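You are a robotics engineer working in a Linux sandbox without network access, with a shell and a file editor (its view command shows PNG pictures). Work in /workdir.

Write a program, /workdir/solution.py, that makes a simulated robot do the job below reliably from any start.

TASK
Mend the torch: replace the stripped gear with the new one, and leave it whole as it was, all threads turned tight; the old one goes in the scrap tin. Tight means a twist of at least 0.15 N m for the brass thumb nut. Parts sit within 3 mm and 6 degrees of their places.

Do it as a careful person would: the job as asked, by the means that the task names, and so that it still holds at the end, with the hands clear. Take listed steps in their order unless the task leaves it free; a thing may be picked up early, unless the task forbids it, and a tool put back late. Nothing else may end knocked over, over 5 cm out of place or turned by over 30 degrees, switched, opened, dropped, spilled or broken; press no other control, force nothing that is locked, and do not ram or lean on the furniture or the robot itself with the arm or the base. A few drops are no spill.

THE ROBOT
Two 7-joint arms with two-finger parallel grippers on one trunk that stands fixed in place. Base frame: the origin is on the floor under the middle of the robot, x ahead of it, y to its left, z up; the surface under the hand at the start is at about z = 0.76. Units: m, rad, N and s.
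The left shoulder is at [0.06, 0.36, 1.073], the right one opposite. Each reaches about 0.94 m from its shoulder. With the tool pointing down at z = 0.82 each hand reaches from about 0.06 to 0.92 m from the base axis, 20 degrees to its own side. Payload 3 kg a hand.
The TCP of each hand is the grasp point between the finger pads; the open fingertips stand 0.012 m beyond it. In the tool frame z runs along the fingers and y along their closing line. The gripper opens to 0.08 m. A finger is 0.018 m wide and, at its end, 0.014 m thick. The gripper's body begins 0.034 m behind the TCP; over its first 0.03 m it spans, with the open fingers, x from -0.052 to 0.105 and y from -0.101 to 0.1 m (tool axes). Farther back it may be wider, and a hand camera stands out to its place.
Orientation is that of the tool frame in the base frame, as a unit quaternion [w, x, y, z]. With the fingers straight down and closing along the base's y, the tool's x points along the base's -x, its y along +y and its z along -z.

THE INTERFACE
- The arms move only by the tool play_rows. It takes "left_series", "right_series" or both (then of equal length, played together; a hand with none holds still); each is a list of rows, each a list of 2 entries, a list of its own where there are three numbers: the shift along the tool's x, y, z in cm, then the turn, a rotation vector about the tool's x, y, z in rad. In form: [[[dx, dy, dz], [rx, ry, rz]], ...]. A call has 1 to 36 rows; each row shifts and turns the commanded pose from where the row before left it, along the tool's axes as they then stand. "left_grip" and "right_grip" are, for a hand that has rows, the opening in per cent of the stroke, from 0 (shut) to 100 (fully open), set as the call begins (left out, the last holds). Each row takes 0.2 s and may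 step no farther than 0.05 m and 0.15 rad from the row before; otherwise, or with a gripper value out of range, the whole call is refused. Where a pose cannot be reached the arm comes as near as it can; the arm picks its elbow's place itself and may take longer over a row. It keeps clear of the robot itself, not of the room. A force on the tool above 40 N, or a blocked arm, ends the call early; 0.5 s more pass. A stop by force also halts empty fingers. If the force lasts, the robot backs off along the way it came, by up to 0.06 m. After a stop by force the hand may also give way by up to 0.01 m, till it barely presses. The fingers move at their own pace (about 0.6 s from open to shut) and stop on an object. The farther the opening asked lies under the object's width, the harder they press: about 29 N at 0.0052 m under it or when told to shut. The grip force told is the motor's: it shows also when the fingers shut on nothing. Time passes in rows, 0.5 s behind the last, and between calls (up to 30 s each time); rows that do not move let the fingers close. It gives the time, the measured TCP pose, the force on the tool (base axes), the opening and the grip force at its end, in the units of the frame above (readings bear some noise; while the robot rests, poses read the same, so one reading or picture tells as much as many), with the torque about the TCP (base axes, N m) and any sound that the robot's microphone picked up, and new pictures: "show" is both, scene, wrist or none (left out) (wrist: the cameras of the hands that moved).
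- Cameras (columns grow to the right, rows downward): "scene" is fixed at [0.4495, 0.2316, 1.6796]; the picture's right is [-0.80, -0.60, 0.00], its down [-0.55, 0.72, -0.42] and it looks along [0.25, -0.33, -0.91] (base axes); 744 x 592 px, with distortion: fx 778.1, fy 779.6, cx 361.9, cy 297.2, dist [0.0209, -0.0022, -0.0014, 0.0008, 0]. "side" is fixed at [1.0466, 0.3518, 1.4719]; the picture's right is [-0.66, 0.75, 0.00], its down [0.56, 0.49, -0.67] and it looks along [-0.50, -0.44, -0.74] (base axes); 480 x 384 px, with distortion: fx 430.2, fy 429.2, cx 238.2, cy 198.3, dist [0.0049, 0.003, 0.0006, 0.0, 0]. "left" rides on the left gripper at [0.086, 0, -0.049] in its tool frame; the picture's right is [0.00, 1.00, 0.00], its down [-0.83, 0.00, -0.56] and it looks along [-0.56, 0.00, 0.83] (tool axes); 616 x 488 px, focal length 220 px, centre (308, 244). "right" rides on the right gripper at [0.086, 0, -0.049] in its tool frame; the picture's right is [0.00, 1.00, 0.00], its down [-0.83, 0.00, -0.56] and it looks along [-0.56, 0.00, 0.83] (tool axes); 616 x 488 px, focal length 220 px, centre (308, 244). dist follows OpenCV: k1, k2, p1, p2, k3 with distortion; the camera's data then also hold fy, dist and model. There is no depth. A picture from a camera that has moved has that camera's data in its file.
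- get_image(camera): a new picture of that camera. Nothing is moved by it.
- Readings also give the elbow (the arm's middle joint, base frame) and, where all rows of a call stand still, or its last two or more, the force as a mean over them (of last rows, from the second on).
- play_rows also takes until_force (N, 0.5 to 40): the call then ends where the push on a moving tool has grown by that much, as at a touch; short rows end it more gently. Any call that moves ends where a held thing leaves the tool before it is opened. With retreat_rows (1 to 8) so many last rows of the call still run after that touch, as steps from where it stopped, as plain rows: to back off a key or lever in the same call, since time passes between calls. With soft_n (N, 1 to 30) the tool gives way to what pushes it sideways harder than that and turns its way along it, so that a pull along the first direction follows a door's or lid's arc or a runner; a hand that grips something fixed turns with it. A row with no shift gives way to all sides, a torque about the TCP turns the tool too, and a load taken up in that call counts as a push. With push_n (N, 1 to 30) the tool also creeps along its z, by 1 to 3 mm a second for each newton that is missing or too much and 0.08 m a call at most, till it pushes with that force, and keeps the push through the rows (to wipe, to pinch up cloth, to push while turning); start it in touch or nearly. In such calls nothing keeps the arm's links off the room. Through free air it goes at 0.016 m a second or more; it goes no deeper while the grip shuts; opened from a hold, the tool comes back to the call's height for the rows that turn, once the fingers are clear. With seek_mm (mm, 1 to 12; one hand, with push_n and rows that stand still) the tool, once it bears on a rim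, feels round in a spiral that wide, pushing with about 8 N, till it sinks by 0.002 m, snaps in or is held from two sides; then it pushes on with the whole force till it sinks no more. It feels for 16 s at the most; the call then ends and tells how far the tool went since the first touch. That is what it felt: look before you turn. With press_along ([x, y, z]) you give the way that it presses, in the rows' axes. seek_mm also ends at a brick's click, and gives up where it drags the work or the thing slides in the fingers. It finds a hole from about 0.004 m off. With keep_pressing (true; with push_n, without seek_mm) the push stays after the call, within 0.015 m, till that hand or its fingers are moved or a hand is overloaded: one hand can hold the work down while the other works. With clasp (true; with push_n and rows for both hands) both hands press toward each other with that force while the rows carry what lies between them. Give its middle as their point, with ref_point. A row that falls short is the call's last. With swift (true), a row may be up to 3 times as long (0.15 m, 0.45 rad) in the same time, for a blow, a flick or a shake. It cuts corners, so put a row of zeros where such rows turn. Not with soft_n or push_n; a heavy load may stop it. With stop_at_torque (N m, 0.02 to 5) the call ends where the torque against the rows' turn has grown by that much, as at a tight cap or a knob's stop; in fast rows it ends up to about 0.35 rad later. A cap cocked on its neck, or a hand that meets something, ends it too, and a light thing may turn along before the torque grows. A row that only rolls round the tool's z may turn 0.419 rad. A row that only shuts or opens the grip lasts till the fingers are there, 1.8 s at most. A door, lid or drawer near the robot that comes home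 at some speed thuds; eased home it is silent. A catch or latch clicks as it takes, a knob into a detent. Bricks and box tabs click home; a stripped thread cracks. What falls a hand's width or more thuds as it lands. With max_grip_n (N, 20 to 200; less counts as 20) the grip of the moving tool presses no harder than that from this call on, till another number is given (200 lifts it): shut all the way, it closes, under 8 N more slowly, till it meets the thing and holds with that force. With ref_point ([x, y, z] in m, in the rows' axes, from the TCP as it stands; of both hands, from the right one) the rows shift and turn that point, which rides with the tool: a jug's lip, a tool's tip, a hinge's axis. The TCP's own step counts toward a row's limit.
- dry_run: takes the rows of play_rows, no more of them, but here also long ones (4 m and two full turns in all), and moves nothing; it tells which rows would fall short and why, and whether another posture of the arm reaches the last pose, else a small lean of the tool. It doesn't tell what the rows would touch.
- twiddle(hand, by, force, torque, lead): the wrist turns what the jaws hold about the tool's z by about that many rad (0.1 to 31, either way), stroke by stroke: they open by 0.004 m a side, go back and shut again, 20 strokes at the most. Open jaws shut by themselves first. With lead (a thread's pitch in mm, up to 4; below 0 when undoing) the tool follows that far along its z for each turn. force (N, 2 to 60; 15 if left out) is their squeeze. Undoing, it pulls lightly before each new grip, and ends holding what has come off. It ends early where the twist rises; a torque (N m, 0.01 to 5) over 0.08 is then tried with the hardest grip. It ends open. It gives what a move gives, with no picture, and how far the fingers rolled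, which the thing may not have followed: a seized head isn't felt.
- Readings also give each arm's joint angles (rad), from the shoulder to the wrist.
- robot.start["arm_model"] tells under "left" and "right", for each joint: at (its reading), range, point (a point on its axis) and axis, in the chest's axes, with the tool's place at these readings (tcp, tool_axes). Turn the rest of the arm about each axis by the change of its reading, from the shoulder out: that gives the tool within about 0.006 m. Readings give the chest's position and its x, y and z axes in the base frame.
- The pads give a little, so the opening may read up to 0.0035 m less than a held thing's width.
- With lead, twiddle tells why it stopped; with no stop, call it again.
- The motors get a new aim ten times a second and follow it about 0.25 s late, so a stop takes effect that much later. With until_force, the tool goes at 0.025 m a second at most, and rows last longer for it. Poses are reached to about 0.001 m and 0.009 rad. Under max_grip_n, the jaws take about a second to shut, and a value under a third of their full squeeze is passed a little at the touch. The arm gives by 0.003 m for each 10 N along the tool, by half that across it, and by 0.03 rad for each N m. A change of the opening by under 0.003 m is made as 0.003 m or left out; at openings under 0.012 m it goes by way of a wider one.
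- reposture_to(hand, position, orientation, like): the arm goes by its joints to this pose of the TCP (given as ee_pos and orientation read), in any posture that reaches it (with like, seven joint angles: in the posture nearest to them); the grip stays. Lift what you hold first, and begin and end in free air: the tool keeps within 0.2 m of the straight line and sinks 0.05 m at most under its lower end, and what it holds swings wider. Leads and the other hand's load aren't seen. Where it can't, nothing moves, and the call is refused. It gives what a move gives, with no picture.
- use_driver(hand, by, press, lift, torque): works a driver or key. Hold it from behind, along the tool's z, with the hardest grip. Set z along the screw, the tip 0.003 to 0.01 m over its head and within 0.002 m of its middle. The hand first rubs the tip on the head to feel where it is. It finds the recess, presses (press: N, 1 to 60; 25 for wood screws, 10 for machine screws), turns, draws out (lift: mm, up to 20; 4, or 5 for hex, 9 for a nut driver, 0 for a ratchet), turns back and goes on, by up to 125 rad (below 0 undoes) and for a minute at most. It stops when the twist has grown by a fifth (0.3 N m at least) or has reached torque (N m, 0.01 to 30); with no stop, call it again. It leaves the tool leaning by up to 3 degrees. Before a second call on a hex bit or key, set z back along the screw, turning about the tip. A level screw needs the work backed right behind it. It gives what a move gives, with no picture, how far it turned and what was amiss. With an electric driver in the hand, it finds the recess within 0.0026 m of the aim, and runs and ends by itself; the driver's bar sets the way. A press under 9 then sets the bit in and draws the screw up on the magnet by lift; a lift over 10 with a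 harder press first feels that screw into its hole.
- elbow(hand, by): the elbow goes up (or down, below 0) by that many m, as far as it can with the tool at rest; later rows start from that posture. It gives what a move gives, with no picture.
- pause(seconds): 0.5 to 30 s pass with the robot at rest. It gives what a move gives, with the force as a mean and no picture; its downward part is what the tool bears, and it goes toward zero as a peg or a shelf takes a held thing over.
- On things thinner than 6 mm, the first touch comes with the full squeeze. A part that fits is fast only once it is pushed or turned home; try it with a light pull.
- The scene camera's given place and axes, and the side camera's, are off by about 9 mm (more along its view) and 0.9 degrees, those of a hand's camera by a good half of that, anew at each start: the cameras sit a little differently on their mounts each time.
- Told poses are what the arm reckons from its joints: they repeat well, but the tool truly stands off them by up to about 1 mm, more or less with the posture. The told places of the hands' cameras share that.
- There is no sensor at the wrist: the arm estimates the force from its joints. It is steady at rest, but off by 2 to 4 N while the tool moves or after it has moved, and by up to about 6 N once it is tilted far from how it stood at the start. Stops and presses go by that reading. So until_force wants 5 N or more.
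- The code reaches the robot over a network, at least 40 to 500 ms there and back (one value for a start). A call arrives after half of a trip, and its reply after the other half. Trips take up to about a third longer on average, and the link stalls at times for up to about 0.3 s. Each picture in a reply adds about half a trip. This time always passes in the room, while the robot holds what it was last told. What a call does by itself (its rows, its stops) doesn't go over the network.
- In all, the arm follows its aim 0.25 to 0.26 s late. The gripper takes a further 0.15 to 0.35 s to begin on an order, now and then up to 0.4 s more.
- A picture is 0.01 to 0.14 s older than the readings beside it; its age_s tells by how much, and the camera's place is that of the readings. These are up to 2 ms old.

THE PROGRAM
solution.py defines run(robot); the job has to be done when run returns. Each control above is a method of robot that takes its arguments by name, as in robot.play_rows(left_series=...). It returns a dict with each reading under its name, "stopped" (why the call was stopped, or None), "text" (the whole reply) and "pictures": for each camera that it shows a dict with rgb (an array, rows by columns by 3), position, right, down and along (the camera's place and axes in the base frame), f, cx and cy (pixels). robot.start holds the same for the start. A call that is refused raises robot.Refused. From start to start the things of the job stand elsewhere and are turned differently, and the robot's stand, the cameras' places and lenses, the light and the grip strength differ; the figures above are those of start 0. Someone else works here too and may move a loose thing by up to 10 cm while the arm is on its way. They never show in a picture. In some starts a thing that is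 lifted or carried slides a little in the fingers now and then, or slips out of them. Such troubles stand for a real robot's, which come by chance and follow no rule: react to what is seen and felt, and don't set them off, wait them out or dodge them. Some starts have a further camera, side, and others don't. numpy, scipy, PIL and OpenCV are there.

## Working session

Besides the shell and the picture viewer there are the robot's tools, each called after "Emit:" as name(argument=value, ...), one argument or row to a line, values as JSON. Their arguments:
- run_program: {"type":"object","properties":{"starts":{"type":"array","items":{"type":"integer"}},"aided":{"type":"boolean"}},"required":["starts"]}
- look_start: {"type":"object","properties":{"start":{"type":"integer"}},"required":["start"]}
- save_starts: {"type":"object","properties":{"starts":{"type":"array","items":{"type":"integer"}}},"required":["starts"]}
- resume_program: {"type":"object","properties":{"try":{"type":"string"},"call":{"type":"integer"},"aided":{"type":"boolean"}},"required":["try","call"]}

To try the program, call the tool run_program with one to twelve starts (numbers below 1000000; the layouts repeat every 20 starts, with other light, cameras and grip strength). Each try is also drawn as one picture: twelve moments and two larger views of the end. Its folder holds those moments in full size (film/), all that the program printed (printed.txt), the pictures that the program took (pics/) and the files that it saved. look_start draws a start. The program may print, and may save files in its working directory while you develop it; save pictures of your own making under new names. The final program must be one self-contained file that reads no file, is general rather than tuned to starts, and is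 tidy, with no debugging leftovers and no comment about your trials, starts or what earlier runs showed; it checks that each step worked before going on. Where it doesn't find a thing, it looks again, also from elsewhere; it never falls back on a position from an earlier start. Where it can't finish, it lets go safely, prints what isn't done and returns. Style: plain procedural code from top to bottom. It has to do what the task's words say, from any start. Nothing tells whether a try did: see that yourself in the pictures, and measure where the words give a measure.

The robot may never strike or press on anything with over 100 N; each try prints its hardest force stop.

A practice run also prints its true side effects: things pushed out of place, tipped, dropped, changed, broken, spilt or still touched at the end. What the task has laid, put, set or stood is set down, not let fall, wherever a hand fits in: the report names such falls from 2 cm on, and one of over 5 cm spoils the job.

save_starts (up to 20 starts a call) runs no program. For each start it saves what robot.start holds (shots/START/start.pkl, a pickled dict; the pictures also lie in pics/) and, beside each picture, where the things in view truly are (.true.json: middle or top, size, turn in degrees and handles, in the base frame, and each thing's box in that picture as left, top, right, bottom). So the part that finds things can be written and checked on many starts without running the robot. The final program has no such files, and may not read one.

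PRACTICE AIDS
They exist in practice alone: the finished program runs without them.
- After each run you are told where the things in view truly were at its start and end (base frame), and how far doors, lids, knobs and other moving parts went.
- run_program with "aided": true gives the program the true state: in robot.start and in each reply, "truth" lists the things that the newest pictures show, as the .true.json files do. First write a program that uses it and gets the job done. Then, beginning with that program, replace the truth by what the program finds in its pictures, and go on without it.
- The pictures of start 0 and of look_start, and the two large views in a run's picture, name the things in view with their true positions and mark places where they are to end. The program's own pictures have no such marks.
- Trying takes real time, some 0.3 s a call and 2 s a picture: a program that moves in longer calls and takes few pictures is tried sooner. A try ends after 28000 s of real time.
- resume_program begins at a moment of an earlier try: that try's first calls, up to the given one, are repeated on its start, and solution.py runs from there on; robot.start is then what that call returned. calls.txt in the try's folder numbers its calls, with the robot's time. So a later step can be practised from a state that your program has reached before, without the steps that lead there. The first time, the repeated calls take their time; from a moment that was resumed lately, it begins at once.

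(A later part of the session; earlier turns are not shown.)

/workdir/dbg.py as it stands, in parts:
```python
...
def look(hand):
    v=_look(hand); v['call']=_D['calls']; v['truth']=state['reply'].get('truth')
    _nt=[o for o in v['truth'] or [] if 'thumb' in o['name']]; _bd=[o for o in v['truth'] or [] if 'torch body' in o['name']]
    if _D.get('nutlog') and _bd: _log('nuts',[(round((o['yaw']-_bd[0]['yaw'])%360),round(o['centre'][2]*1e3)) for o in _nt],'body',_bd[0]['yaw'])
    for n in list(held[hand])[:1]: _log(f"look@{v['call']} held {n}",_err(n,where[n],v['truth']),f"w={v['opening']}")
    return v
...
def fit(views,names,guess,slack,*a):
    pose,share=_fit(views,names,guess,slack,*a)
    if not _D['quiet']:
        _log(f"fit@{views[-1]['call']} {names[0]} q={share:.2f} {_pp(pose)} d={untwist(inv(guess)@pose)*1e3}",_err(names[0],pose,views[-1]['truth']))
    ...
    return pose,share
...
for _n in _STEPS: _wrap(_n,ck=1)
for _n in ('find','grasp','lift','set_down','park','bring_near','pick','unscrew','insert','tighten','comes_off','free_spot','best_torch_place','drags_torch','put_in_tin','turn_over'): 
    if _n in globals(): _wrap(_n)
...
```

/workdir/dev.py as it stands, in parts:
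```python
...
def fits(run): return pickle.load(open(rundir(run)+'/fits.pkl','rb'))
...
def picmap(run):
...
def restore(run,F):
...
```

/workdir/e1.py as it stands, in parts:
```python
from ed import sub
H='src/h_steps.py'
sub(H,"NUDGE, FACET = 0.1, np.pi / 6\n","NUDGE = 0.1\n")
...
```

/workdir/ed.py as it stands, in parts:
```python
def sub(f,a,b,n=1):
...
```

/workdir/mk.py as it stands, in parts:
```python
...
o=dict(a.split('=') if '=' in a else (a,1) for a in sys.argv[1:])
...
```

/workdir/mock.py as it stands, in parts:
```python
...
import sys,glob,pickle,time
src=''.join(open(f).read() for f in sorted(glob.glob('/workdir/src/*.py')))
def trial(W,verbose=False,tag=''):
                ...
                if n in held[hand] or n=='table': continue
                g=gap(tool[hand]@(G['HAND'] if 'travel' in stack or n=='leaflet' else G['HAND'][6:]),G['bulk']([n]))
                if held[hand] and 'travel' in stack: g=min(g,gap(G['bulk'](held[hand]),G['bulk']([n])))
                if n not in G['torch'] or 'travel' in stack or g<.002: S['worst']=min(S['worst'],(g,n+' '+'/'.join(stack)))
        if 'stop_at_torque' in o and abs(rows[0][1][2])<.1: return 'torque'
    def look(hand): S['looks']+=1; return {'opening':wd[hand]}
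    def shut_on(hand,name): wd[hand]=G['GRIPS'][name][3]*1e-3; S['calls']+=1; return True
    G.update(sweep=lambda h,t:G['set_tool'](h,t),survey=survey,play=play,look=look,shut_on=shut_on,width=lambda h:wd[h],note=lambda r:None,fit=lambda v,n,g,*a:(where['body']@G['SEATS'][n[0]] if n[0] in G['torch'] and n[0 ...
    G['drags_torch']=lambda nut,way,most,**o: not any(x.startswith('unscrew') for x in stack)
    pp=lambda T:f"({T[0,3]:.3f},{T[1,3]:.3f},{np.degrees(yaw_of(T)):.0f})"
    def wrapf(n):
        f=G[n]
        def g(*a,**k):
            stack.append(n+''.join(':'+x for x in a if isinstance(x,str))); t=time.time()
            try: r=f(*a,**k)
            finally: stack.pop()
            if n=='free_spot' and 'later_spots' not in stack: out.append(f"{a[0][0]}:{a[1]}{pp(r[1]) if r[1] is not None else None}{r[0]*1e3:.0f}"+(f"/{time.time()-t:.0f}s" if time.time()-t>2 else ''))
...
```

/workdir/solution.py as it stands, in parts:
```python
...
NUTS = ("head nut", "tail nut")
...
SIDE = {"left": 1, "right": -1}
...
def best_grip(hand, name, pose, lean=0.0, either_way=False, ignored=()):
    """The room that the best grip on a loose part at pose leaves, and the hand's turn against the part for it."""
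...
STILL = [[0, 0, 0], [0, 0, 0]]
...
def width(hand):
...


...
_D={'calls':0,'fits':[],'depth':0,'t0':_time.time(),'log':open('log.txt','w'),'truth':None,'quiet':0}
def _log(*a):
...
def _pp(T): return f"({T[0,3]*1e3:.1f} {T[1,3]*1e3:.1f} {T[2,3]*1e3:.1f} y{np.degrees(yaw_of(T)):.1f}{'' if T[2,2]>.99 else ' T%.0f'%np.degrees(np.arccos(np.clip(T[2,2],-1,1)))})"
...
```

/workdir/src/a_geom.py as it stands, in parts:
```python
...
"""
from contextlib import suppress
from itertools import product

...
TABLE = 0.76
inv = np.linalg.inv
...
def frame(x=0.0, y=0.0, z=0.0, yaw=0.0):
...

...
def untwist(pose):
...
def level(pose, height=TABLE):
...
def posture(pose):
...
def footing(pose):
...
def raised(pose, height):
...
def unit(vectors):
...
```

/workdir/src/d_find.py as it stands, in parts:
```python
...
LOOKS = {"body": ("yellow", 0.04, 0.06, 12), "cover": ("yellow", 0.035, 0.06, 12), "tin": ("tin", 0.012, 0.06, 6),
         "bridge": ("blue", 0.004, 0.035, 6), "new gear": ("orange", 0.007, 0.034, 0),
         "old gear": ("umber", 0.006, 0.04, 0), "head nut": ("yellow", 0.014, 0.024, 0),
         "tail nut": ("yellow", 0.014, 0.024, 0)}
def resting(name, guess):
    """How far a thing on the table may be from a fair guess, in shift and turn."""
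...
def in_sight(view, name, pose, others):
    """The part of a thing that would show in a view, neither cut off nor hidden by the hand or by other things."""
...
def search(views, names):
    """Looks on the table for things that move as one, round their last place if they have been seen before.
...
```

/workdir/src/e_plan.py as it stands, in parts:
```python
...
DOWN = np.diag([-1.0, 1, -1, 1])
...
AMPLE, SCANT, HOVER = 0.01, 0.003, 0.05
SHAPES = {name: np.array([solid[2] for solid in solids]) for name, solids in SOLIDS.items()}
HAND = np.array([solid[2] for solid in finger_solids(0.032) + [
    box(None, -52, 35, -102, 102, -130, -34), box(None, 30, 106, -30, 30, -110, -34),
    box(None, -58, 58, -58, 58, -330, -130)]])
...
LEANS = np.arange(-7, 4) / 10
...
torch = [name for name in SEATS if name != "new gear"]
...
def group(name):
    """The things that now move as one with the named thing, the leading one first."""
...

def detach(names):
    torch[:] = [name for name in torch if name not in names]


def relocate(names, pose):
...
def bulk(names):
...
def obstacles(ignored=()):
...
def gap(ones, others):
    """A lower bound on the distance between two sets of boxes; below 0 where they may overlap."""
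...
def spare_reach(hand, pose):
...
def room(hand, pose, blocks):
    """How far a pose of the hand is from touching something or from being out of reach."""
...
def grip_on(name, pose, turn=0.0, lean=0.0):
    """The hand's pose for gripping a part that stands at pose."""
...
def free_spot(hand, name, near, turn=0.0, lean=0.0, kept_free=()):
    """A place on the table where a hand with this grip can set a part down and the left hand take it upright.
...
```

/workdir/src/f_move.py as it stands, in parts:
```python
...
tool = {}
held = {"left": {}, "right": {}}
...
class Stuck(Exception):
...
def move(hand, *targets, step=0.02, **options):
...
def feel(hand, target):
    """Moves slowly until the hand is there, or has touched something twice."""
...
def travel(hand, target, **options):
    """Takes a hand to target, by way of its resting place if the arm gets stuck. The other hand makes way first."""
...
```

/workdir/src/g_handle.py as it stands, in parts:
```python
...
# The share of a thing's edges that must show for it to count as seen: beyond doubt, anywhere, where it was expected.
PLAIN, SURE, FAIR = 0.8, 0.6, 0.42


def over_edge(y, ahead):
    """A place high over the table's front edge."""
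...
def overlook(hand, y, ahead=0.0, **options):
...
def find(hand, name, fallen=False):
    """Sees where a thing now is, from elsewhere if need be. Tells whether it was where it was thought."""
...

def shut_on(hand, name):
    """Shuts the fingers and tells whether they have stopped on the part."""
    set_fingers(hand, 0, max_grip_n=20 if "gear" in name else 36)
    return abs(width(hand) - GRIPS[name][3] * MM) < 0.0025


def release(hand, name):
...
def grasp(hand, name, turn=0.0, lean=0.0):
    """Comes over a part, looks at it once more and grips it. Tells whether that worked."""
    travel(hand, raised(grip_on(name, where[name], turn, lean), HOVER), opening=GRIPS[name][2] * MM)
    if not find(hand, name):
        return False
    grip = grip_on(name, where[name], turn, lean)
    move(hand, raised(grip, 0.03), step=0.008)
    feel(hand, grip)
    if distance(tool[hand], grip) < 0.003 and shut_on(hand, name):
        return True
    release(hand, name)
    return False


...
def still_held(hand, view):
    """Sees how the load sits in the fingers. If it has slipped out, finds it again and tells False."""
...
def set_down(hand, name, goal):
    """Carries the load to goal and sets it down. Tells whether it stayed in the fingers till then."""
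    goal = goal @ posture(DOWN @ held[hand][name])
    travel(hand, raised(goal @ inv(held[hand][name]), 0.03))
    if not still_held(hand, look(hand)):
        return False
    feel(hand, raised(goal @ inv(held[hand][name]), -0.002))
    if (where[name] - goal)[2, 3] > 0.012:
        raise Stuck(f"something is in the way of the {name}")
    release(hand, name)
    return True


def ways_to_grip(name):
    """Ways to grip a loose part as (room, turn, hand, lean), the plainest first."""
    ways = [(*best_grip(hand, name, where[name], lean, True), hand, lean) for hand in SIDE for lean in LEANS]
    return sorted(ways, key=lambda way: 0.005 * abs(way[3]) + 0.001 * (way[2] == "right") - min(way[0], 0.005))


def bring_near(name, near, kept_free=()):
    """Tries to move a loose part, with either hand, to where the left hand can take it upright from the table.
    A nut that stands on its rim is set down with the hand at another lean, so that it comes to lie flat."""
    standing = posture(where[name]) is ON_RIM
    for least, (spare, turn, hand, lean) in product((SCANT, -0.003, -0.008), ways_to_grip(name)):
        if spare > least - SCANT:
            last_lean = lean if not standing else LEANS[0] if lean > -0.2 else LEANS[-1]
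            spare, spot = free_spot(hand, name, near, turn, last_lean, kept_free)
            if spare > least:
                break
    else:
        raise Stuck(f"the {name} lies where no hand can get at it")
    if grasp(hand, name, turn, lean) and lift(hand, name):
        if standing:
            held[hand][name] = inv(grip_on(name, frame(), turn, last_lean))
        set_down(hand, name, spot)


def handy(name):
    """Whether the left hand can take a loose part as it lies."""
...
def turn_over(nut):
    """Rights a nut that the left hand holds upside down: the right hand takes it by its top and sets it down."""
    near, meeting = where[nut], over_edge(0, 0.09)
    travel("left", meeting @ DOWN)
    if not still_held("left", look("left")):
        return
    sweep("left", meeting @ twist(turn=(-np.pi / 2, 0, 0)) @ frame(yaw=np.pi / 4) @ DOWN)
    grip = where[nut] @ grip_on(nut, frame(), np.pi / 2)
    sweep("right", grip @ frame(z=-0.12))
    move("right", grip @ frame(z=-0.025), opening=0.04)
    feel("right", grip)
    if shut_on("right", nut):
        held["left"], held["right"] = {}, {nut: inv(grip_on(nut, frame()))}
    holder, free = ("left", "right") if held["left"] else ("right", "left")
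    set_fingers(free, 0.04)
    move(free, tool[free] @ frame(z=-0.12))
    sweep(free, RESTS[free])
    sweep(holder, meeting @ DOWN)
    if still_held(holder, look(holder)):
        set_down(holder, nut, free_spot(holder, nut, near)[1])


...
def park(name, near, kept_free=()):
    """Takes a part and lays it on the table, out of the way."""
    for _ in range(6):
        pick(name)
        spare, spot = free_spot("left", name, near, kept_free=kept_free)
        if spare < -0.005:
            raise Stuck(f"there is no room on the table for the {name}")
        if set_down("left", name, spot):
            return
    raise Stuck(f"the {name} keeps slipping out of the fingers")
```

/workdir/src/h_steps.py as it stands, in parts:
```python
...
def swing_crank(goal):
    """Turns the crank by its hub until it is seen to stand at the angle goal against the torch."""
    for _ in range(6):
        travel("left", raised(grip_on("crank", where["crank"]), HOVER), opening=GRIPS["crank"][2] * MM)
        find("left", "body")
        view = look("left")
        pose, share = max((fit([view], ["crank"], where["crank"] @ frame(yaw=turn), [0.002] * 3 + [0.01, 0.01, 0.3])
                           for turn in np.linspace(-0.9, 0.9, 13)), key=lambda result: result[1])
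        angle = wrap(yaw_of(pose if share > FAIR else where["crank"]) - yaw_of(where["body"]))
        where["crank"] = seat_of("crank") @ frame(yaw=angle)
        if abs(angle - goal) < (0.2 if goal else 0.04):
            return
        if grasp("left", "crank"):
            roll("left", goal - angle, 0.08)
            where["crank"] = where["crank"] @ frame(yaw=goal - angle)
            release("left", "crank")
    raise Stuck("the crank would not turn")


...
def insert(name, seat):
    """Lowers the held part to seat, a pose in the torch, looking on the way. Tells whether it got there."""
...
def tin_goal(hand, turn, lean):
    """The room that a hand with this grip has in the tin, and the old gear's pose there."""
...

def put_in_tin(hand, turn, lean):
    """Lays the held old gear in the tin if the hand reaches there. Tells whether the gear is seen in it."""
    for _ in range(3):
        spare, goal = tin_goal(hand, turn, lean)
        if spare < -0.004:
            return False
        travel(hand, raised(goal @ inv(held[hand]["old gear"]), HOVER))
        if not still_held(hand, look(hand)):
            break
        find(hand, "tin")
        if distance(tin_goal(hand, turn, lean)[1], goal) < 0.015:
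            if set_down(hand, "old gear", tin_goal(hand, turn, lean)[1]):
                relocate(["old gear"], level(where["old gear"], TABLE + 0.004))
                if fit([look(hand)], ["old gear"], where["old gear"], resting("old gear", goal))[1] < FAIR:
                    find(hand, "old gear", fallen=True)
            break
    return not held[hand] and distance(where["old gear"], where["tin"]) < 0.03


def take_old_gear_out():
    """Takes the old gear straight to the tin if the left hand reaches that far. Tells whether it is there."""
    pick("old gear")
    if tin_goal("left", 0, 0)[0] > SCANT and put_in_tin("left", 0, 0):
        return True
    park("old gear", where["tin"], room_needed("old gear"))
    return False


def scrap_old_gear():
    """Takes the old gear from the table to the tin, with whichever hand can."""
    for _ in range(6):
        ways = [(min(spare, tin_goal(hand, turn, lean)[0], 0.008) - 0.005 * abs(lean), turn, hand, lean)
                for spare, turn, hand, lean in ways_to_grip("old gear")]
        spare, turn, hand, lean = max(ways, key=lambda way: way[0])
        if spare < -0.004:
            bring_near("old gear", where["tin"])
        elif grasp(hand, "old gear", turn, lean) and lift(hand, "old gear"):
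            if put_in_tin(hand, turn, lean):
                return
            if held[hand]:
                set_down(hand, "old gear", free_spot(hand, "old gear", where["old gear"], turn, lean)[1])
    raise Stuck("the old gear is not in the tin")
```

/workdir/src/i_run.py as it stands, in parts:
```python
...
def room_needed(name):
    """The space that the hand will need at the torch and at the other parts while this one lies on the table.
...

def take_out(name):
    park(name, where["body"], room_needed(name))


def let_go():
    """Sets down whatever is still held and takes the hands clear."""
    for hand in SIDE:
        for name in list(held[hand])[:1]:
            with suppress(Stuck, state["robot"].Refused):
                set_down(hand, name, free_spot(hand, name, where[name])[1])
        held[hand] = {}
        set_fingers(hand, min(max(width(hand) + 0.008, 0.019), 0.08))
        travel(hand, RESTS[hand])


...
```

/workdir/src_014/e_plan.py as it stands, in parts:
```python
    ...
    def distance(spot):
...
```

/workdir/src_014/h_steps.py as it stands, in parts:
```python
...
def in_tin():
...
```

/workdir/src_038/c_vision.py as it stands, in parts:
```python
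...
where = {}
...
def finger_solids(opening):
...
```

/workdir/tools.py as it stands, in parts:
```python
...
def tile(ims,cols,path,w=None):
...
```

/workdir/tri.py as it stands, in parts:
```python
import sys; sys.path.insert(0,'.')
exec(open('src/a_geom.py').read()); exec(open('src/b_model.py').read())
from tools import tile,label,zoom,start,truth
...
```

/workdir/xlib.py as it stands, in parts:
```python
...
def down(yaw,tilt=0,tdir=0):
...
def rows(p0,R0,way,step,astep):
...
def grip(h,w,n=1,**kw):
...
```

```bash
cd /workdir && python3 - <<'EOF'
import re,glob
r=[]
for f in sorted(glob.glob('runs/03[4-9]_*/log.txt')+glob.glob('runs/028_*/log.txt')):
    L=open(f).read().split('\n')
    for i,l in enumerate(L):
        m=re.search(r'> set_down (\w+) ([a-z ]+) \([\d.]+ -?[\d.]+ ([\d.]+)',l)
        if not m: continue
        zs=[];fz=None
        for x in L[i+1:i+14]:
            if '< set_down' in x or '> find' in x: break
            a=re.search(r'#\d+ \[\d+\] . n=\d+ (\S*) (\{.*?\})? ?\(([\d.]+) (-?[\d.]+) ([\d.]+) y',x)
            if a: zs.append((bool(a[2]),float(a[5])))
        if zs and any(z[0] for z in zs):
            k=[j for j,z in enumerate(zs) if z[0]]
            r.append((round(zs[k[-1]][1]-zs[k[0]-1][1]+30,1),m[2],f[5:16]))
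r.sort(reverse=True); print(len(r),r[:12])
EOF
python3 - <<'EOF'
import sys; sys.path.insert(0,'/workdir')
from ed import sub
sub('src/g_handle.py','''def shut_on(hand, name):''','''def take_stock(hand, view):
    """Finds the loose things again that should show in a view but have been moved. Tells whether there were any."""
    def is_gone(name):
        pose, names = where[name], group(name)
        others = {thing: place for thing, place in where.items() if thing not in (*names, "table")}
        return (distance(level(pose), level(view["tool"])) < 0.25 and in_sight(view, name, pose, others) > 0.7
                and fit([view], names, pose, resting(name, pose), (6, 3, 2))[1] < FAIR / 2)

    gone = [name for name in LOOKS if name not in (*torch, *held[hand]) and not in_tin(name) and is_gone(name)]
    for name in gone:
        find(hand, name)
    return bool(gone)


def shut_on(hand, name):''')
sub('src/e_plan.py','''def detach(names):''','''def in_tin(name):
    return name == "old gear" and distance(where[name], where["tin"]) < 0.03


def detach(names):''')
sub('src/g_handle.py','''    move(hand, raised(grip, 0.03), step=0.008)
    feel(hand, grip)
    if distance(tool[hand], grip) < 0.003 and shut_on(hand, name):
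        return True
    release(hand, name)
    return False
''','''    move(hand, frame(*0.03 * footing(where[name])[:3, 2]) @ grip, step=0.008)
    feel(hand, grip)
    if distance(tool[hand], grip) < 0.003 and shut_on(hand, name):
        return True
    release(hand, name)
    take_stock(hand, look(hand))
    return False
''')
sub('src/g_handle.py','''    """Carries the load to goal and sets it down. Tells whether it stayed in the fingers till then."""
    goal = goal @ posture(DOWN @ held[hand][name])
    travel(hand, raised(goal @ inv(held[hand][name]), 0.03))
    if not still_held(hand, look(hand)):
        return False
    feel(hand, raised(goal @ inv(held[hand][name]), -0.002))
    if (where[name] - goal)[2, 3] > 0.012:
        raise Stuck(f"something is in the way of the {name}")
    release(hand, name)
    return True
''','''    """Carries the load to goal and sets it down, unless it slips out or finds the place changed. Tells if it did."""
    goal = goal @ posture(DOWN @ held[hand][name])
    travel(hand, raised(goal @ inv(held[hand][name]), 0.03))
    view = look(hand)
    if not still_held(hand, view) or take_stock(hand, view):
        return False
    feel(hand, raised(goal @ inv(held[hand][name]), -0.002))
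    if (where[name] - goal)[2, 3] > 0.008:
        take_stock(hand, overlook(hand, goal[1, 3], 0.05))
        return False
    release(hand, name)
    return True


def lay_aside(hand, name, near, turn=0.0, lean=0.0, kept_free=()):
    """Sets the load down on a free spot of the table. Tells whether it stayed in the fingers till then."""
    for attempt in range(4):
        spare, spot = free_spot(hand, name, near, turn, lean, kept_free)
        if spare < -0.01:
            break
        done = set_down(hand, name, spot)
        if not held[hand]:
            return done
        if attempt:
            kept_free = [*kept_free, spot @ SHAPES[name]]
    raise Stuck(f"there is no room on the table for the {name}")
''')
sub('src/g_handle.py','''        if spare > least - SCANT:
            last_lean = lean if not standing else LEANS[0] if lean > -0.2 else LEANS[-1]
            spare, spot = free_spot(hand, name, near, turn, last_lean, kept_free)
            if spare > least:
                break
''','''        last_lean = lean if not standing else LEANS[0] if lean > -0.2 else LEANS[-1]
        if spare > least - SCANT and free_spot(hand, name, near, turn, last_lean, kept_free)[0] > least:
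            break
''')
sub('src/g_handle.py','''        set_down(hand, name, spot)


def handy''','''        lay_aside(hand, name, near, turn, last_lean, kept_free)


def handy''')
sub('src/g_handle.py','''        set_down(holder, nut, free_spot(holder, nut, near)[1])''','''        lay_aside(holder, nut, near)''')
sub('src/g_handle.py','''        spare, spot = free_spot("left", name, near, kept_free=kept_free)
        if spare < -0.005:
            raise Stuck(f"there is no room on the table for the {name}")
        if set_down("left", name, spot):
''','''        if lay_aside("left", name, near, kept_free=kept_free):
''')
s=open('/workdir/src/h_steps.py').read()
i=s.index('def put_in_tin('); j=s.index('def take_old_gear_out')
s=s[:i]+'''def put_in_tin(hand, turn, lean):
    """Lays the held old gear in the tin if the hand reaches there. Tells whether the gear is seen in it."""
    gear = "old gear"
    for _ in range(4):
        spare, goal = tin_goal(hand, turn, lean)
        if spare < -0.004 or not held[hand]:
            break
        travel(hand, raised(goal @ inv(held[hand][gear]), HOVER))
        if still_held(hand, look(hand)) and find(hand, "tin") and set_down(hand, gear, tin_goal(hand, turn, lean)[1]):
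            relocate([gear], level(where[gear], TABLE + 0.004))
            if fit([look(hand)], [gear], where[gear], resting(gear, goal))[1] < FAIR:
                find(hand, gear, fallen=True)
    return not held[hand] and in_tin(gear)


'''+s[j:]
open('/workdir/src/h_steps.py','w').write(s)
sub('src/h_steps.py','''                set_down(hand, "old gear", free_spot(hand, "old gear", where["old gear"], turn, lean)[1])''','''                lay_aside(hand, "old gear", where["old gear"], turn, lean)''')
sub('src/h_steps.py','''        pose, share = max((fit([view], ["crank"], where["crank"] @ frame(yaw=turn), [0.002] * 3 + [0.01, 0.01, 0.3])
                           for turn in np.linspace(-0.9, 0.9, 13)), key=lambda result: result[1])
''','''        pose, share = max((fit([view], ["crank"], where["crank"] @ frame(yaw=turn), [0.002] * 3 + [0.01, 0.01, 0.3])
                           for turn in np.arange(42) * 0.15), key=lambda result: result[1])
''')
sub('src/i_run.py','''                set_down(hand, name, free_spot(hand, name, where[name])[1])''','''                lay_aside(hand, name, where[name])''')
sub('src/i_run.py','''def take_out(name):
''','''def take_out(name):
    spot = free_spot("left", name, where["body"], kept_free=room_needed(name))[1]
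    take_stock("left", overlook("left", spot[1, 3]))
''')
sub('dbg.py',"'put_in_tin','turn_over')","'put_in_tin','turn_over','take_stock','lay_aside')")
sub('mock.py',"    G['drags_torch']=","    G['take_stock']=lambda *a:False\n    G['drags_torch']=")
EOF
OMP_NUM_THREADS=1 python3 mock.py 9 17 | cut -c1-400
```

```text
228 [(16.8, 'old gear', '039_start89'), (16.5, 'old gear', '039_start89'), (4.1, 'cover', '038_start75'), (3.8, 'cover', '035_start79'), (3.7, 'cover', '028_start61'), (3.2, 'tail nut', '035_start71'), (2.8, 'head nut', '035_start77'), (2.1, 'tail nut', '028_start66'), (2.0, 'head nut', '035_start79'), (1.5, 'old gear', '039_start85'), (1.5, 'old gear', '035_start78'), (1.4, 'new gear', '035_start79')]
9 shift[-18.   0.]-0deg 24 l:new gear(0.694,-0.022,-150)10 l:new gear(0.694,-0.022,-150)10 4.6 l:tail nut(0.739,0.418,60)10 4.6 l:head nut(0.754,0.458,60)10 l:cover(0.754,0.338,180)9 l:cover(0.754,0.338,180)9 l:bridge(0.679,0.138,180)9 l:bridge(0.679,0.138,180)9 l:old gear(0.694,-0.102,-90)10 [right old gear 0.0] TIN r 8 Done. 
     gap 4 crank grasp:left:cover; reach -7 slide_torch/grasp:left:head nut/travel:left/travel:right; calls 356 looks 119 rows 2402 top 0.104 26s
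17 shift[-36.  27.]0deg 18 r:new gear(0.635,-0.072,-90)9 [right new gear 0.0] r:new gear(0.635,-0.072,-90)9 4.6 l:tail nut(0.604,0.408,0)9/2s 4.6 l:head nut(0.574,0.368,-90)10 l:cover(0.605,-0.212,-90)10 l:cover(0.605,-0.212,-90)10 l:bridge(0.619,0.008,0)7 l:bridge(0.619,0.008,0)7 l:old gear(0.575,-0.052,-120)7 [right old gear 0.0] TIN r 20 Done. 
     gap 4 crank grasp:left:cover; reach 1 travel:left; calls 357 looks 119 rows 2457 top 0.111 26s
```

```bash
cd /workdir && sed -i 's/if (where\[name\] - goal)\[2, 3\] > 0.008:/if (where[name] - goal)[2, 3] > 0.006:/' src/g_handle.py && python3 mk.py ck=runs/039_start97/ck6.pkl stop=13
```

```text
(no output)
```

Emit:
resume_program(
  try="039_start97",
  call=240,
)

```text
start 97: the program ran to its end; ended at 857 s after 196 calls; force stops 0; side effects: none; picture: runs/040_start97/film.png
truly, at the start (base frame, m): torch body middle [0.601, 0.15, 0.792], turned -87.0 degrees; new gear middle [0.75, -0.086, 0.769], turned -98.0 degrees; torch cover middle [0.602, 0.123, 0.798], turned -87.0 degrees; brass thumb nut middle [0.599, 0.182, 0.818], turned -87.0 degrees; brass thumb nut middle [0.607, 0.044, 0.818], turned -87.0 degrees; torch crank middle [0.605, 0.081, 0.842], turned -87.0 degrees; scrap top [0.733, -0.188, 0.764], turned -105.0 degrees; leaflet middle [0.739, 0.21, 0.905], turned -92.0 degrees; scrap tin middle [0.733, -0.188, 0.771], turned -105.0 degrees; dial middle [0.87, 0.42, 0.808], turned to 0.0 degrees (shut 0.0, open 355.0); kitchen timer middle [0.87, 0.42, 0.777], turned -110.0 degrees
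truly, at the end (base frame, m): torch body middle [0.586, 0.137, 0.792], turned -67.0 degrees; new gear middle [0.594, 0.121, 0.781], turned 135.0 degrees; blue gear bridge middle [0.602, 0.162, 0.798], turned -51.0 degrees; torch cover middle [0.608, -0.212, 0.786], turned -90.0 degrees; brass thumb nut middle [0.61, 0.408, 0.767], turned 83.0 degrees; brass thumb nut middle [0.58, -0.091, 0.767], turned -106.0 degrees; torch crank middle [0.624, -0.243, 0.826], turned -16.0 degrees; stripped gear middle [0.578, -0.032, 0.769], turned 31.0 degrees; scrap top [0.733, -0.188, 0.764], turned -105.0 degrees; leaflet middle [0.739, 0.21, 0.905], turned -91.0 degrees
truly, parts that move: dial turns from 0 (shut) to 355 (open) degrees: 0 at the start, 0 to 0 on the way, 0 at the end
Stopped: the bridge could not be picked up. Not done: close the torch, scrap the old gear, put the torch back.
```

```bash
cd /workdir && python3 mk.py ck=runs/039_start89/ck8.pkl stop=10
```

```text
(no output)
```

Emit:
resume_program(
  try="039_start89",
  call=233,
)

```text
start 89: the program ran to its end; ended at 590 s after 37 calls; force stops 0; side effects: none; picture: runs/041_start89/film.png
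truly, at the start (base frame, m): torch body middle [0.771, 0.154, 0.792], turned -96.0 degrees; new gear middle [0.68, 0.056, 0.769], turned 138.0 degrees; torch cover middle [0.768, 0.127, 0.798], turned -96.0 degrees; brass thumb nut middle [0.775, 0.186, 0.818], turned -96.0 degrees; brass thumb nut middle [0.76, 0.048, 0.818], turned -96.0 degrees; torch crank middle [0.764, 0.085, 0.842], turned -96.0 degrees; scrap top [0.792, -0.049, 0.764], turned -104.0 degrees; scrap tin middle [0.792, -0.049, 0.771], turned -104.0 degrees; leaflet middle [0.927, 0.177, 0.905], turned -90.0 degrees
truly, at the end (base frame, m): torch body middle [0.757, 0.159, 0.792], turned -91.0 degrees; small white gear middle [0.757, 0.17, 0.781], turned -92.0 degrees; new gear middle [0.757, 0.141, 0.781], turned -16.0 degrees; blue gear bridge middle [0.679, 0.138, 0.767], turned 180.0 degrees; torch cover middle [0.754, 0.338, 0.786], turned 180.0 degrees; brass thumb nut middle [0.74, 0.419, 0.767], turned 152.0 degrees; brass thumb nut middle [0.679, -0.101, 0.767], turned 124.0 degrees; torch crank middle [0.729, 0.322, 0.826], turned -84.0 degrees; stripped gear middle [0.694, 0.439, 0.769], turned -30.0 degrees; scrap top [0.792, -0.049, 0.764], turned -104.0 degrees; leaflet middle [0.927, 0.177, 0.905], turned -90.0 degrees; scrap tin middle [0.792, -0.049, 0.771], turned -104.0 degrees; marmalade jar middle [1.08, 0.1, 0.822], turned -90.0 degrees; salt shaker middle [1.09, -0.02, 0.804], turned 90.0 degrees; dial middle [0.97, 0.47, 0.808], turned to 0.0 degrees (shut 0.0, open 355.0); pepper mill middle [1.07, -0.1, 0.85], turned 90.0 degrees
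truly, parts that move: dial turns from 0 (shut) to 355 (open) degrees: 0 at the start, 0 to 0 on the way, 0 at the end
```

```bash
cd /workdir && grep -v EXTRA runs/040_start97/log.txt | grep -v "^ *fit@" | cut -c1-130 | awk '/STOP|fallen|^ck|< find False|grasp.*cover|take_stock/' | head -30; echo; awk '/> mount_part bridge/,0' runs/040_start97/log.txt | grep -v EXTRA | cut -c1-150 | sed -n 18,90p
```

```text
  > take_stock left view
  < take_stock False 0s
      > grasp left cover
          > search_fallen left [cover, crank]
          < search_fallen [(593.0 83.8 783.2 y-63.4 T34), 0.8318] 5s
        < find False 5s
        > grasp left cover 0.0000 0.0000
            > take_stock left view
            < take_stock False 0s
      > grasp left cover
        > take_stock left view
        < take_stock False 0s
ck7 take_out cover call 280 t=526 real=623
  > take_stock left view
  < take_stock False 0s
        > take_stock left view
        < take_stock False 0s
        #292 [557] l n=8  {'until_force': 7} (624.4 347.5 782.4 y0.5) F=[0.3, -0.7, 1.0] Tz=-0.03 w=0.0106 g=39.3 STOP: stopped in
ck8 take_out bridge call 294 t=560 real=649
        > take_stock left view
        < take_stock False 0s
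        #304 [583] l n=9  {'until_force': 7} (578.4 -32.0 782.4 y30.3) F=[-0.2, 0.9, 0.5] Tz=0.13 w=0.0117 g=19.0 STOP: stopped in
ck9 take_old_gear_out  call 306 t=586 real=674
    #321 [612] l n=6  {'until_force': 7} (588.0 136.6 794.5 y-66.7) F=[0.9, -1.5, 1.7] Tz=0.02 w=0.0112 g=17.9 STOP: stopped in ro
ck10 mount_part new gear call 326 t=617 real=706
      > search_fallen left [bridge]
      < search_fallen [(596.6 174.4 793.8 y-52.9 T28), 0.9759] 6s
    < find False 6s
        #349 [688] r n=8  {'until_force': 7} (593.1 190.6 834.6 y124.9 T13) F=[-1.3, 0.2, 0.9] Tz=0.0 w=0.0187 g=0.1 STOP: stopped
        #350 [689] r n=6  {'until_force': 7} (593.4 190.3 834.5 y124.9 T13) F=[-1.1, 0.4, 2.0] Tz=0.1 w=0.0187 g=0.4 STOP: stopped

  > insert bridge (-23.5 0.0 31.0 y0.0)
    #334 [634] l n=19   (581.9 149.6 854.7 y-66.7) F=[0.1, 0.0, -1.0] Tz=0.04 w=0.0 g=29.2 q=[ 1.2  0.5 -0.8  2.1  0.6  0.7 -1.2] STOP: stopped in row
    look@335 held bridge  w=0.0
    #336 [635] l n=1 0.019  (582.0 149.7 854.7 y-66.6) F=[0.2, 0.1, -0.9] Tz=0.06 w=0.0191 g=0.1  
    > find left bridge
      > search_fallen left [bridge]
        #337 [636] l n=2   (582.3 149.5 884.5 y-66.7) F=[0.1, -0.9, 0.9] Tz=-0.05 w=0.0191 g=0.1  
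        #339 [639] l n=4   (512.1 150.2 905.0 y-66.6) F=[-1.0, 1.1, 0.9] Tz=-0.21 w=0.0191 g=0.0  
      < search_fallen [(596.6 174.4 793.8 y-52.9 T28), 0.9759] 6s
    < find False 6s
  < insert False 12s
  > pick bridge
    > bring_near bridge (596.6 174.4 793.8 y-52.9 T28)
      > free_spot right bridge (596.6 174.4 793.8 y-52.9 T28) 3.1416 0.3000 []
      < free_spot [0.0044, (638.6 -72.2 760.0 y180.0)] 2s
      > grasp right bridge 3.1416 0.3000
        #341 [648] l n=18   (450.0 451.0 1030.0 y-0.1) F=[0.8, -0.4, -2.3] Tz=-0.11 w=0.0191 g=0.1 q=[ 0.7 -0.6 -0.9  2.6 -0.6  1.1  0.2]  
        #342 [651] l n=1 sweep (449.9 450.0 1029.6 y0.2) q=[-0.2 -0.4 -0.   2.6 -0.   0.9 -0.2] 
        #343 [663] r n=29 0.019  (590.4 164.2 1030.1 y120.8 T13) F=[-0.2, -0.6, -0.2] Tz=0.04 w=0.0185 g=0.1 q=[ 0.7  1.1  0.3  0.4 -0.4  1.8 -1.2] ST
        #344 [665] r n=8   (505.2 79.6 1109.7 y120.8 T13) F=[0.0, -0.1, 0.0] Tz=-0.04 w=0.0185 g=0.0  
        #345 [668] r n=1 sweep (449.8 -450.1 1029.5 y-0.0) q=[-0.2 -0.4 -0.   2.6  0.   0.9 -0.2] 
        #346 [679] r n=29   (590.8 163.5 1026.4 y120.6 T13) F=[-1.6, -1.2, 0.0] Tz=0.14 w=0.0185 g=0.0 q=[ 0.7  1.1  0.3  0.5 -0.4  1.8 -1.2] STOP: ou
        > find right bridge
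          fit@347 bridge q=0.98 (596.9 173.9 794.1 y-52.1 T28) d=[ 0.7 -0.1  0.   0.5 -0.3 12.1] 
          fit@347 bridge q=0.98 (597.0 173.9 794.1 y-52.1 T28) d=[ 0.7 -0.1 -0.   0.5 -0.2 11.7] 
        < find True 1s
        #348 [686] r n=24   (589.0 193.9 842.2 y125.0 T13) F=[-1.7, 0.9, -0.8] Tz=-0.07 w=0.0185 g=0.0 q=[ 0.8  1.3  0.3  0.5 -0.4  1.5 -1.3]  
        #349 [688] r n=8  {'until_force': 7} (593.1 190.6 834.6 y124.9 T13) F=[-1.3, 0.2, 0.9] Tz=0.0 w=0.0187 g=0.1 STOP: stopped in row 5 (right han
        #350 [689] r n=6  {'until_force': 7} (593.4 190.3 834.5 y124.9 T13) F=[-1.1, 0.4, 2.0] Tz=0.1 w=0.0187 g=0.4 STOP: stopped in row 3 (right han
        #351 [690] r n=1 0.019  (593.4 190.6 834.5 y125.1 T13) F=[-0.7, 0.6, 1.6] Tz=0.09 w=0.0185 g=0.0  
        #352 [692] r n=5   (592.9 190.4 884.1 y125.1 T13) F=[-1.5, 0.5, 0.4] Tz=-0.09 w=0.0185 g=0.1  
        > take_stock right view
          fit@353 bridge q=0.91 (599.2 173.4 792.8 y-51.0 T28) d=[ 1.   1.8 -1.7  2.3 -0.6 17.3] 
          fit@353 head nut q=1.00 (610.4 408.9 760.3 y-0.3) d=[ 1.   0.4  0.   0.   0.  -0. ] 
        < take_stock False 0s
      < grasp False 53s
    > bring_near bridge (596.9 173.9 794.1 y-52.1 T28)
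      > free_spot left bridge (596.9 173.9 794.1 y-52.1 T28) 3.1416 0.0000 []
      < free_spot [0.0026, (579.1 367.8 760.0 y30.0)] 2s
      > grasp left bridge 3.1416 0.0000
        #354 [700] r n=28   (591.7 190.3 903.2 y124.9 T13) F=[-0.6, 0.1, -0.1] Tz=-0.11 w=0.0185 g=0.0 q=[ 0.8  1.2 -0.   0.5 -0.1  1.6 -1.3] STOP: ou
        #355 [703] r n=8   (508.6 104.3 983.6 y124.9 T13) F=[-0.9, 0.0, 0.0] Tz=-0.11 w=0.0185 g=0.0  
        #356 [706] r n=1 sweep (449.6 -449.9 1030.0 y-0.1) q=[-0.2 -0.4 -0.   2.6 -0.   0.9 -0.2] 
        #357 [707] r n=4   (450.0 -449.6 1030.0 y0.0) F=[-0.8, 0.6, 0.2] Tz=0.02 w=0.0185 g=0.0  
        #358 [708] r n=1 sweep (449.9 -449.6 1030.1 y0.1) q=[-0.2 -0.4 -0.   2.6 -0.   0.9 -0.2] 
        #360 [725] l n=39 0.019  (594.0 182.8 862.3 y127.8 T29) F=[-0.3, -0.6, 0.3] Tz=0.05 w=0.0191 g=0.1 q=[ 2.1 -0.9 -2.   2.3 -0.9  0.4 -3.4]  
        > find left bridge
          fit@361 bridge q=0.84 (599.5 172.5 794.6 y-51.2 T28) d=[ 2.6  1.3 -0.6  1.  -0.2 14.7] 
          fit@361 bridge q=0.86 (599.5 172.5 794.6 y-51.2 T28) d=[ 2.6  1.3 -0.5  0.9 -0.2 14.7] 
        < find True 1s
        #362 [727] l n=4   (592.3 196.5 839.2 y128.9 T28) F=[0.0, -0.7, 0.9] Tz=-0.02 w=0.0191 g=0.0  
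        #363 [728] l n=8  {'until_force': 7} (593.2 193.1 835.6 y128.8 T28) F=[0.1, -0.3, 3.1] Tz=0.1 w=0.0191 g=0.3 STOP: stopped in row 4 (left hand
        #364 [730] l n=7  {'until_force': 7} (593.2 193.6 835.6 y128.7 T28) F=[-0.4, 0.8, 1.3] Tz=-0.02 w=0.0189 g=0.0 STOP: stopped in row 2 (left ha
        #365 [730] l n=1 0.019  (593.1 193.2 835.6 y128.7 T28) F=[0.0, -0.5, 2.5] Tz=0.01 w=0.0191 g=0.1  
        #366 [732] l n=5   (592.3 193.5 885.5 y128.8 T28) F=[-0.2, -0.9, 0.8] Tz=0.1 w=0.0191 g=0.0  
        > take_stock left view
          fit@367 bridge q=0.95 (600.0 170.7 795.1 y-50.8 T28) d=[ 1.8 -0.6 -0.5  0.3  0.7  5.4] 
          fit@367 old gear q=0.93 (579.2 -33.8 760.3 y30.2) d=[-0.1 -2.2 -0.  -0.  -0.  -0. ] 
        < take_stock False 0s
      < grasp False 45s
    > bring_near bridge (599.5 172.5 794.6 y-51.2 T28)
      > free_spot left bridge (599.5 172.5 794.6 y-51.2 T28) 3.1416 0.0000 []
      < free_spot [0.0026, (579.1 367.8 760.0 y30.0)] 2s
      > grasp left bridge 3.1416 0.0000
        #368 [740] l n=4 0.019  (597.1 182.2 863.2 y128.7 T28) F=[-1.3, 1.0, -0.4] Tz=0.13 w=0.0191 g=0.0  
        > find left bridge
          fit@369 bridge q=0.89 (600.0 170.9 794.5 y-50.9 T28) d=[ 1.3 -0.4 -1.   0.8  0.1  4.3] 
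          fit@369 bridge q=0.88 (600.0 170.9 794.4 y-50.9 T28) d=[ 1.3 -0.5 -1.   0.7  0.1  4.3] 
        < find True 2s
        #370 [743] l n=4   (592.1 194.1 839.6 y129.3 T29) F=[-0.7, -0.3, 0.5] Tz=0.26 w=0.0191 g=0.0  
        #371 [744] l n=8  {'until_force': 7} (593.0 192.2 835.6 y129.3 T29) F=[0.1, -1.3, 1.2] Tz=0.18 w=0.0191 g=0.0 STOP: stopped in row 3 (left han
        #372 [745] l n=7  {'until_force': 7} (593.1 192.2 835.5 y129.3 T28) F=[0.1, 0.7, 2.2] Tz=0.17 w=0.0191 g=0.1 STOP: stopped in row 2 (left hand
        #373 [746] l n=1 0.019  (593.1 192.6 835.5 y129.3 T28) F=[0.3, 0.4, 1.8] Tz=0.16 w=0.0191 g=0.1  
```

```bash
cd /workdir && cat > t27.py <<'EOF'
from dev import *
run='040_start97'
Fs=fits(run)
F=[F for F in Fs if F['views'][-1]['call']==361][0]
v=restore(run,F)[0]
torch[:]=['body','new gear']
where['bridge']=F['pose']
print('bridge in body',untwist(inv(where['body'])@where['bridge'])*[1e3,1e3,1e3,57.3,57.3,57.3])
blocks=obstacles(['bridge'])
import dev
H0=HAND.copy()
for op in (.032,.019):
  dev.HAND=np.concatenate([np.array([s[2] for s in finger_solids(op)]),H0[6:]])
  for hand in ('left',):
    for turn in (0,np.pi):
        print(op,hand,round(turn,1),[ (float(l),round(1e3*room(hand,grip_on('bridge',where['bridge'],turn,l),blocks))) for l in np.arange(-7,8)/10])
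n=picmap(run)
ims=[]
for c in (338,340,361):
    im=np.array(Image.open(n[c]).convert('RGB')); ims.append(im)
tile(ims,3,'v/a.png')
EOF
OMP_NUM_THREADS=1 python3 t27.py
```

```text
bridge in body [-37.58  24.85  34.19  -6.53 -27.96  12.72]
0.032 left 0 [(-0.7, -29), (-0.6, -27), (-0.5, -24), (-0.4, -21), (-0.3, -17), (-0.2, -14), (-0.1, -12), (0.0, -20), (0.1, -27), (0.2, -34), (0.3, -40), (0.4, -46), (0.5, -52), (0.6, -54), (0.7, -54)]
0.032 left 3.1 [(-0.7, -44), (-0.6, -37), (-0.5, -31), (-0.4, -25), (-0.3, -19), (-0.2, -13), (-0.1, -8), (0.0, -6), (0.1, -8), (0.2, -10), (0.3, -12), (0.4, -13), (0.5, -15), (0.6, -17), (0.7, -20)]
0.019 left 0 [(-0.7, -29), (-0.6, -27), (-0.5, -24), (-0.4, -21), (-0.3, -17), (-0.2, -14), (-0.1, -12), (0.0, -20), (0.1, -27), (0.2, -34), (0.3, -40), (0.4, -46), (0.5, -52), (0.6, -54), (0.7, -54)]
0.019 left 3.1 [(-0.7, -44), (-0.6, -37), (-0.5, -31), (-0.4, -25), (-0.3, -19), (-0.2, -13), (-0.1, -8), (0.0, -6), (0.1, -8), (0.2, -10), (0.3, -12), (0.4, -13), (0.5, -15), (0.6, -17), (0.7, -20)]
```

View /workdir/v/a.png

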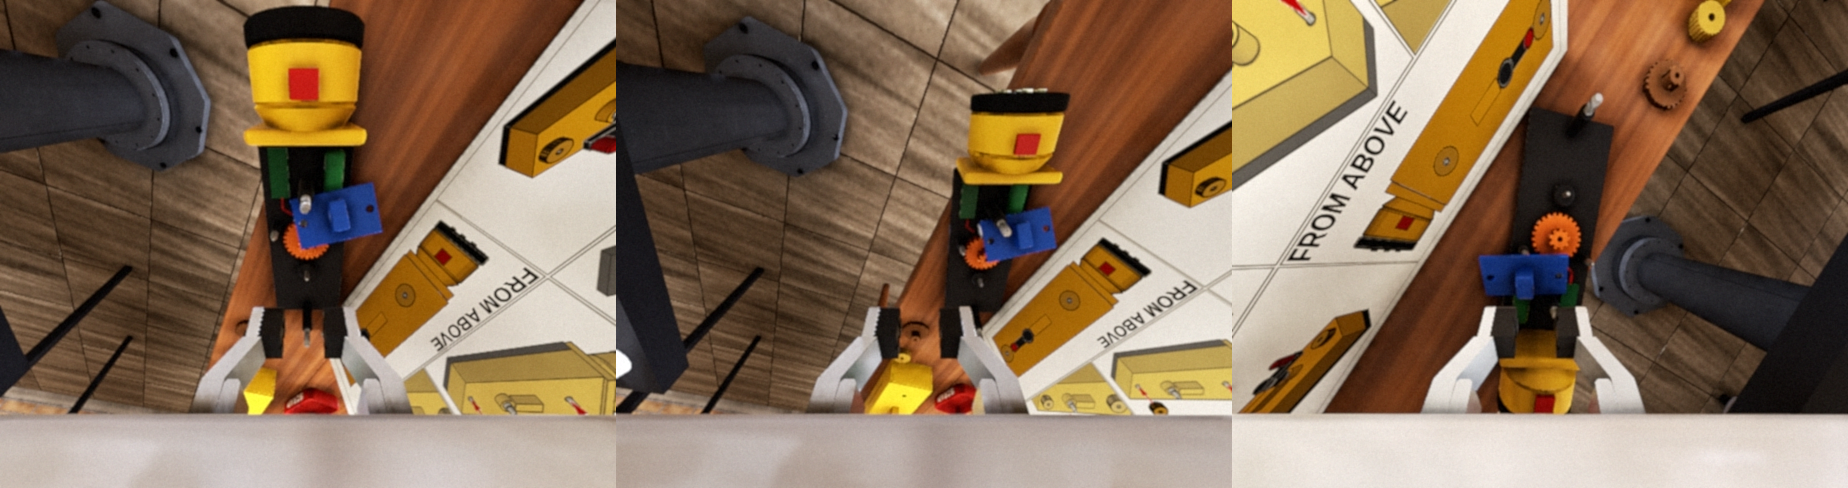

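```bash
cd /workdir && cat >> t27.py <<'EOF'
print()
for turn in (np.pi,np.pi/2,-np.pi/2):
  for l in (-.2,0,.1,.2,.3,.5):
    g=grip_on('bridge',where['bridge'],turn,l)
    Fi=np.array([s[2] for s in finger_solids(.019 if turn==np.pi else .03)])
    print(round(turn,1),l,'reach',round(1e3*spare_reach('left',g)),'fingers/body',round(1e3*gap(g@Fi,bulk(['body']))),'hand/body',round(1e3*gap(g@H0[6:],bulk(['body']))),'hand/leaflet',[round(1e3*gap(g@H0[k:k+1],bulk(['leaflet']))) for k in (6,7,8)])
EOF
OMP_NUM_THREADS=1 python3 t27.py | tail -18; cat x2.py
```

```text
3.1 -0.2 reach -2 fingers/body -7 hand/body -13 hand/leaflet [8, 43, 82]
3.1 0 reach -6 fingers/body -3 hand/body -3 hand/leaflet [1, 30, 65]
3.1 0.1 reach -8 fingers/body 0 hand/body 2 hand/leaflet [-2, 24, 57]
3.1 0.2 reach -10 fingers/body 2 hand/body 6 hand/leaflet [-5, 19, 49]
3.1 0.3 reach -12 fingers/body 4 hand/body 10 hand/leaflet [-8, 14, 40]
3.1 0.5 reach -15 fingers/body 4 hand/body 29 hand/leaflet [-14, 5, 23]
1.6 -0.2 reach 123 fingers/body -3 hand/body -22 hand/leaflet [3, 105, 38]
1.6 0 reach 113 fingers/body -3 hand/body -20 hand/leaflet [14, 111, 65]
1.6 0.1 reach 109 fingers/body -3 hand/body -20 hand/leaflet [20, 113, 79]
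1.6 0.2 reach 104 fingers/body -3 hand/body -22 hand/leaflet [26, 115, 93]
1.6 0.3 reach 99 fingers/body -3 hand/body -24 hand/leaflet [33, 117, 107]
1.6 0.5 reach 90 fingers/body -3 hand/body -25 hand/leaflet [46, 119, 132]
-1.6 -0.2 reach 152 fingers/body -3 hand/body -22 hand/leaflet [38, 17, 93]
-1.6 0 reach 143 fingers/body -3 hand/body -20 hand/leaflet [28, 0, 65]
-1.6 0.1 reach 138 fingers/body -3 hand/body -22 hand/leaflet [23, -8, 52]
-1.6 0.2 reach 133 fingers/body -3 hand/body -22 hand/leaflet [18, -14, 38]
-1.6 0.3 reach 127 fingers/body -3 hand/body -22 hand/leaflet [14, -20, 25]
-1.6 0.5 reach 115 fingers/body -3 hand/body -20 hand/leaflet [1, -32, -10]
def run(robot):
    state["robot"] = robot
    note(robot.start)
    rng = np.random.default_rng(int(abs(where["body"][0,3])*1e5))
    name = NAME
    try:
        for i in range(COUNT):
            pick(name)
            spot = free_spot("left", name, where['table'] @ frame(.14, -rng.uniform(.15,.6)))[1]
            goal = raised(spot @ inv(held["left"][name]), rng.uniform(.07, .1))
            travel("left", goal)
            if not still_held("left", look("left")): continue
            move("left", raised(goal, .02) @ twist(turn=(0, rng.uniform(.25,.7), 0)))
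            set_fingers("left", .04)
            move("left", goal, opening=0)
            v = look("left")
            print(i, [(o['centre'], o.get('tilt')) for o in v['truth'] if _TN[name] in o['name'] and o['centre'][2] < .81], end=' ')
            still_held("left", v)
            print('->', _pp(where[name]), _err(name, where[name], _D['truth']))
        pick(name)
    except (Stuck, robot.Refused) as trouble:
        print("Not done:", trouble)
    let_go()
NAME, COUNT = "tail nut", 8
```

```bash
cd /workdir && python3 - <<'EOF'
from ed import sub
sub('src/a_geom.py','from contextlib import suppress\n','from collections import Counter\nfrom contextlib import suppress\n')
sub('src/g_handle.py','''    move(hand, frame(*0.03 * footing(where[name])[:3, 2]) @ grip, step=0.008)
    feel(hand, grip)
    if distance(tool[hand], grip) < 0.003 and shut_on(hand, name):
        return True
    release(hand, name)
''','''    closing = grip[:3, 1]
    move(hand, frame(*0.03 * unit([0, 0, 1] - closing[2] * closing)) @ grip, step=0.008)
    feel(hand, grip)
    if distance(tool[hand], grip) < 0.003 and shut_on(hand, name):
        failed_grips.clear()
        return True
    failed_grips[hand, lean] += 1
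    release(hand, name)
''')
sub('src/g_handle.py','''PLAIN, SURE, FAIR = 0.8, 0.6, 0.42
''','''PLAIN, SURE, FAIR = 0.8, 0.6, 0.42

failed_grips = Counter()
''')
sub('src/g_handle.py','''    """Ways to grip a loose part as (room, turn, hand, lean), the plainest first."""
    ways = [(*best_grip(hand, name, where[name], lean, True), hand, lean) for hand in SIDE for lean in LEANS]
''','''    """Ways to grip a loose part as (room, turn, hand, lean), the plainest first and those that have failed last."""
    ways = []
    for hand, lean in product(SIDE, LEANS):
        spare, turn = best_grip(hand, name, where[name], lean, True)
        if failed_grips[hand, lean]:
            spare = min(spare, 0) - 0.004 * failed_grips[hand, lean]
        ways.append((spare, turn, hand, lean))
''')
EOF
cat > x4.py <<'EOF'
# dev: force one drop in the first carry of each step
_X={'n':None,'rng':None,'k':0}
_play0=play
def play(hand,rows,opening=None,**o):
    if held[hand] and opening is None and _X['n'] is not None and not o.get('show') and 'push_n' not in o:
        if len(rows)<=_X['n']: _X['n']-=len(rows)
        else:
            k=_X['n']; _X['n']=None; name=list(held[hand])[0]
            s=_play0(hand,rows[:k],None,**o) if k else None
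            _play0(hand,[STILL],width(hand)+.008); _play0(hand,[STILL]*2,0)
            _D['calls']+=2+(k+35)//36-(len(rows)+35)//36
            _X['drop']=name; _log('DROP',name,_pp(where[name]),'w',width(hand))
            print(f"drop {name} z{1e3*(where[name][2,3]-TABLE):.0f} at {np.round(1e3*(inv(where['body'])@where[name])[:2,3])}",end=' ')
            return 'dropped'
    return _play0(hand,rows,opening,**o)
_sf0=search_fallen
def search_fallen(hand,names):
    p,s=_sf0(hand,names)
    print(f"-> q{s:.2f} z{1e3*(footing(p)[2,3]-TABLE):.0f} T{np.degrees(np.arccos(np.clip(p[2,2],-1,1))):.0f};",end=' ')
    return p,s
def _armed(f,lo,hi):
    def g(*a):
        if _X['rng'] is None: _X['rng']=np.random.default_rng(int(abs(where['body'][0,3])*1e6))
        _X['n']=int(_X['rng'].integers(lo,hi)) if not(a and a[0] in NUTS and _X['rng'].random()<NUTSKIP) else None
        try: return f(*a)
        finally: _X['n']=None
    return g
NUTSKIP=.7
take_nut_off=_armed(take_nut_off,3,20); take_out=_armed(take_out,6,24); take_old_gear_out=_armed(take_old_gear_out,6,24); mount_part=_armed(mount_part,12,40)
EOF
python3 mk.py extra=x4.py stop=13 && python3 -c "import ast;ast.parse(open('solution.py').read())"
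```

```text
(no output)
```

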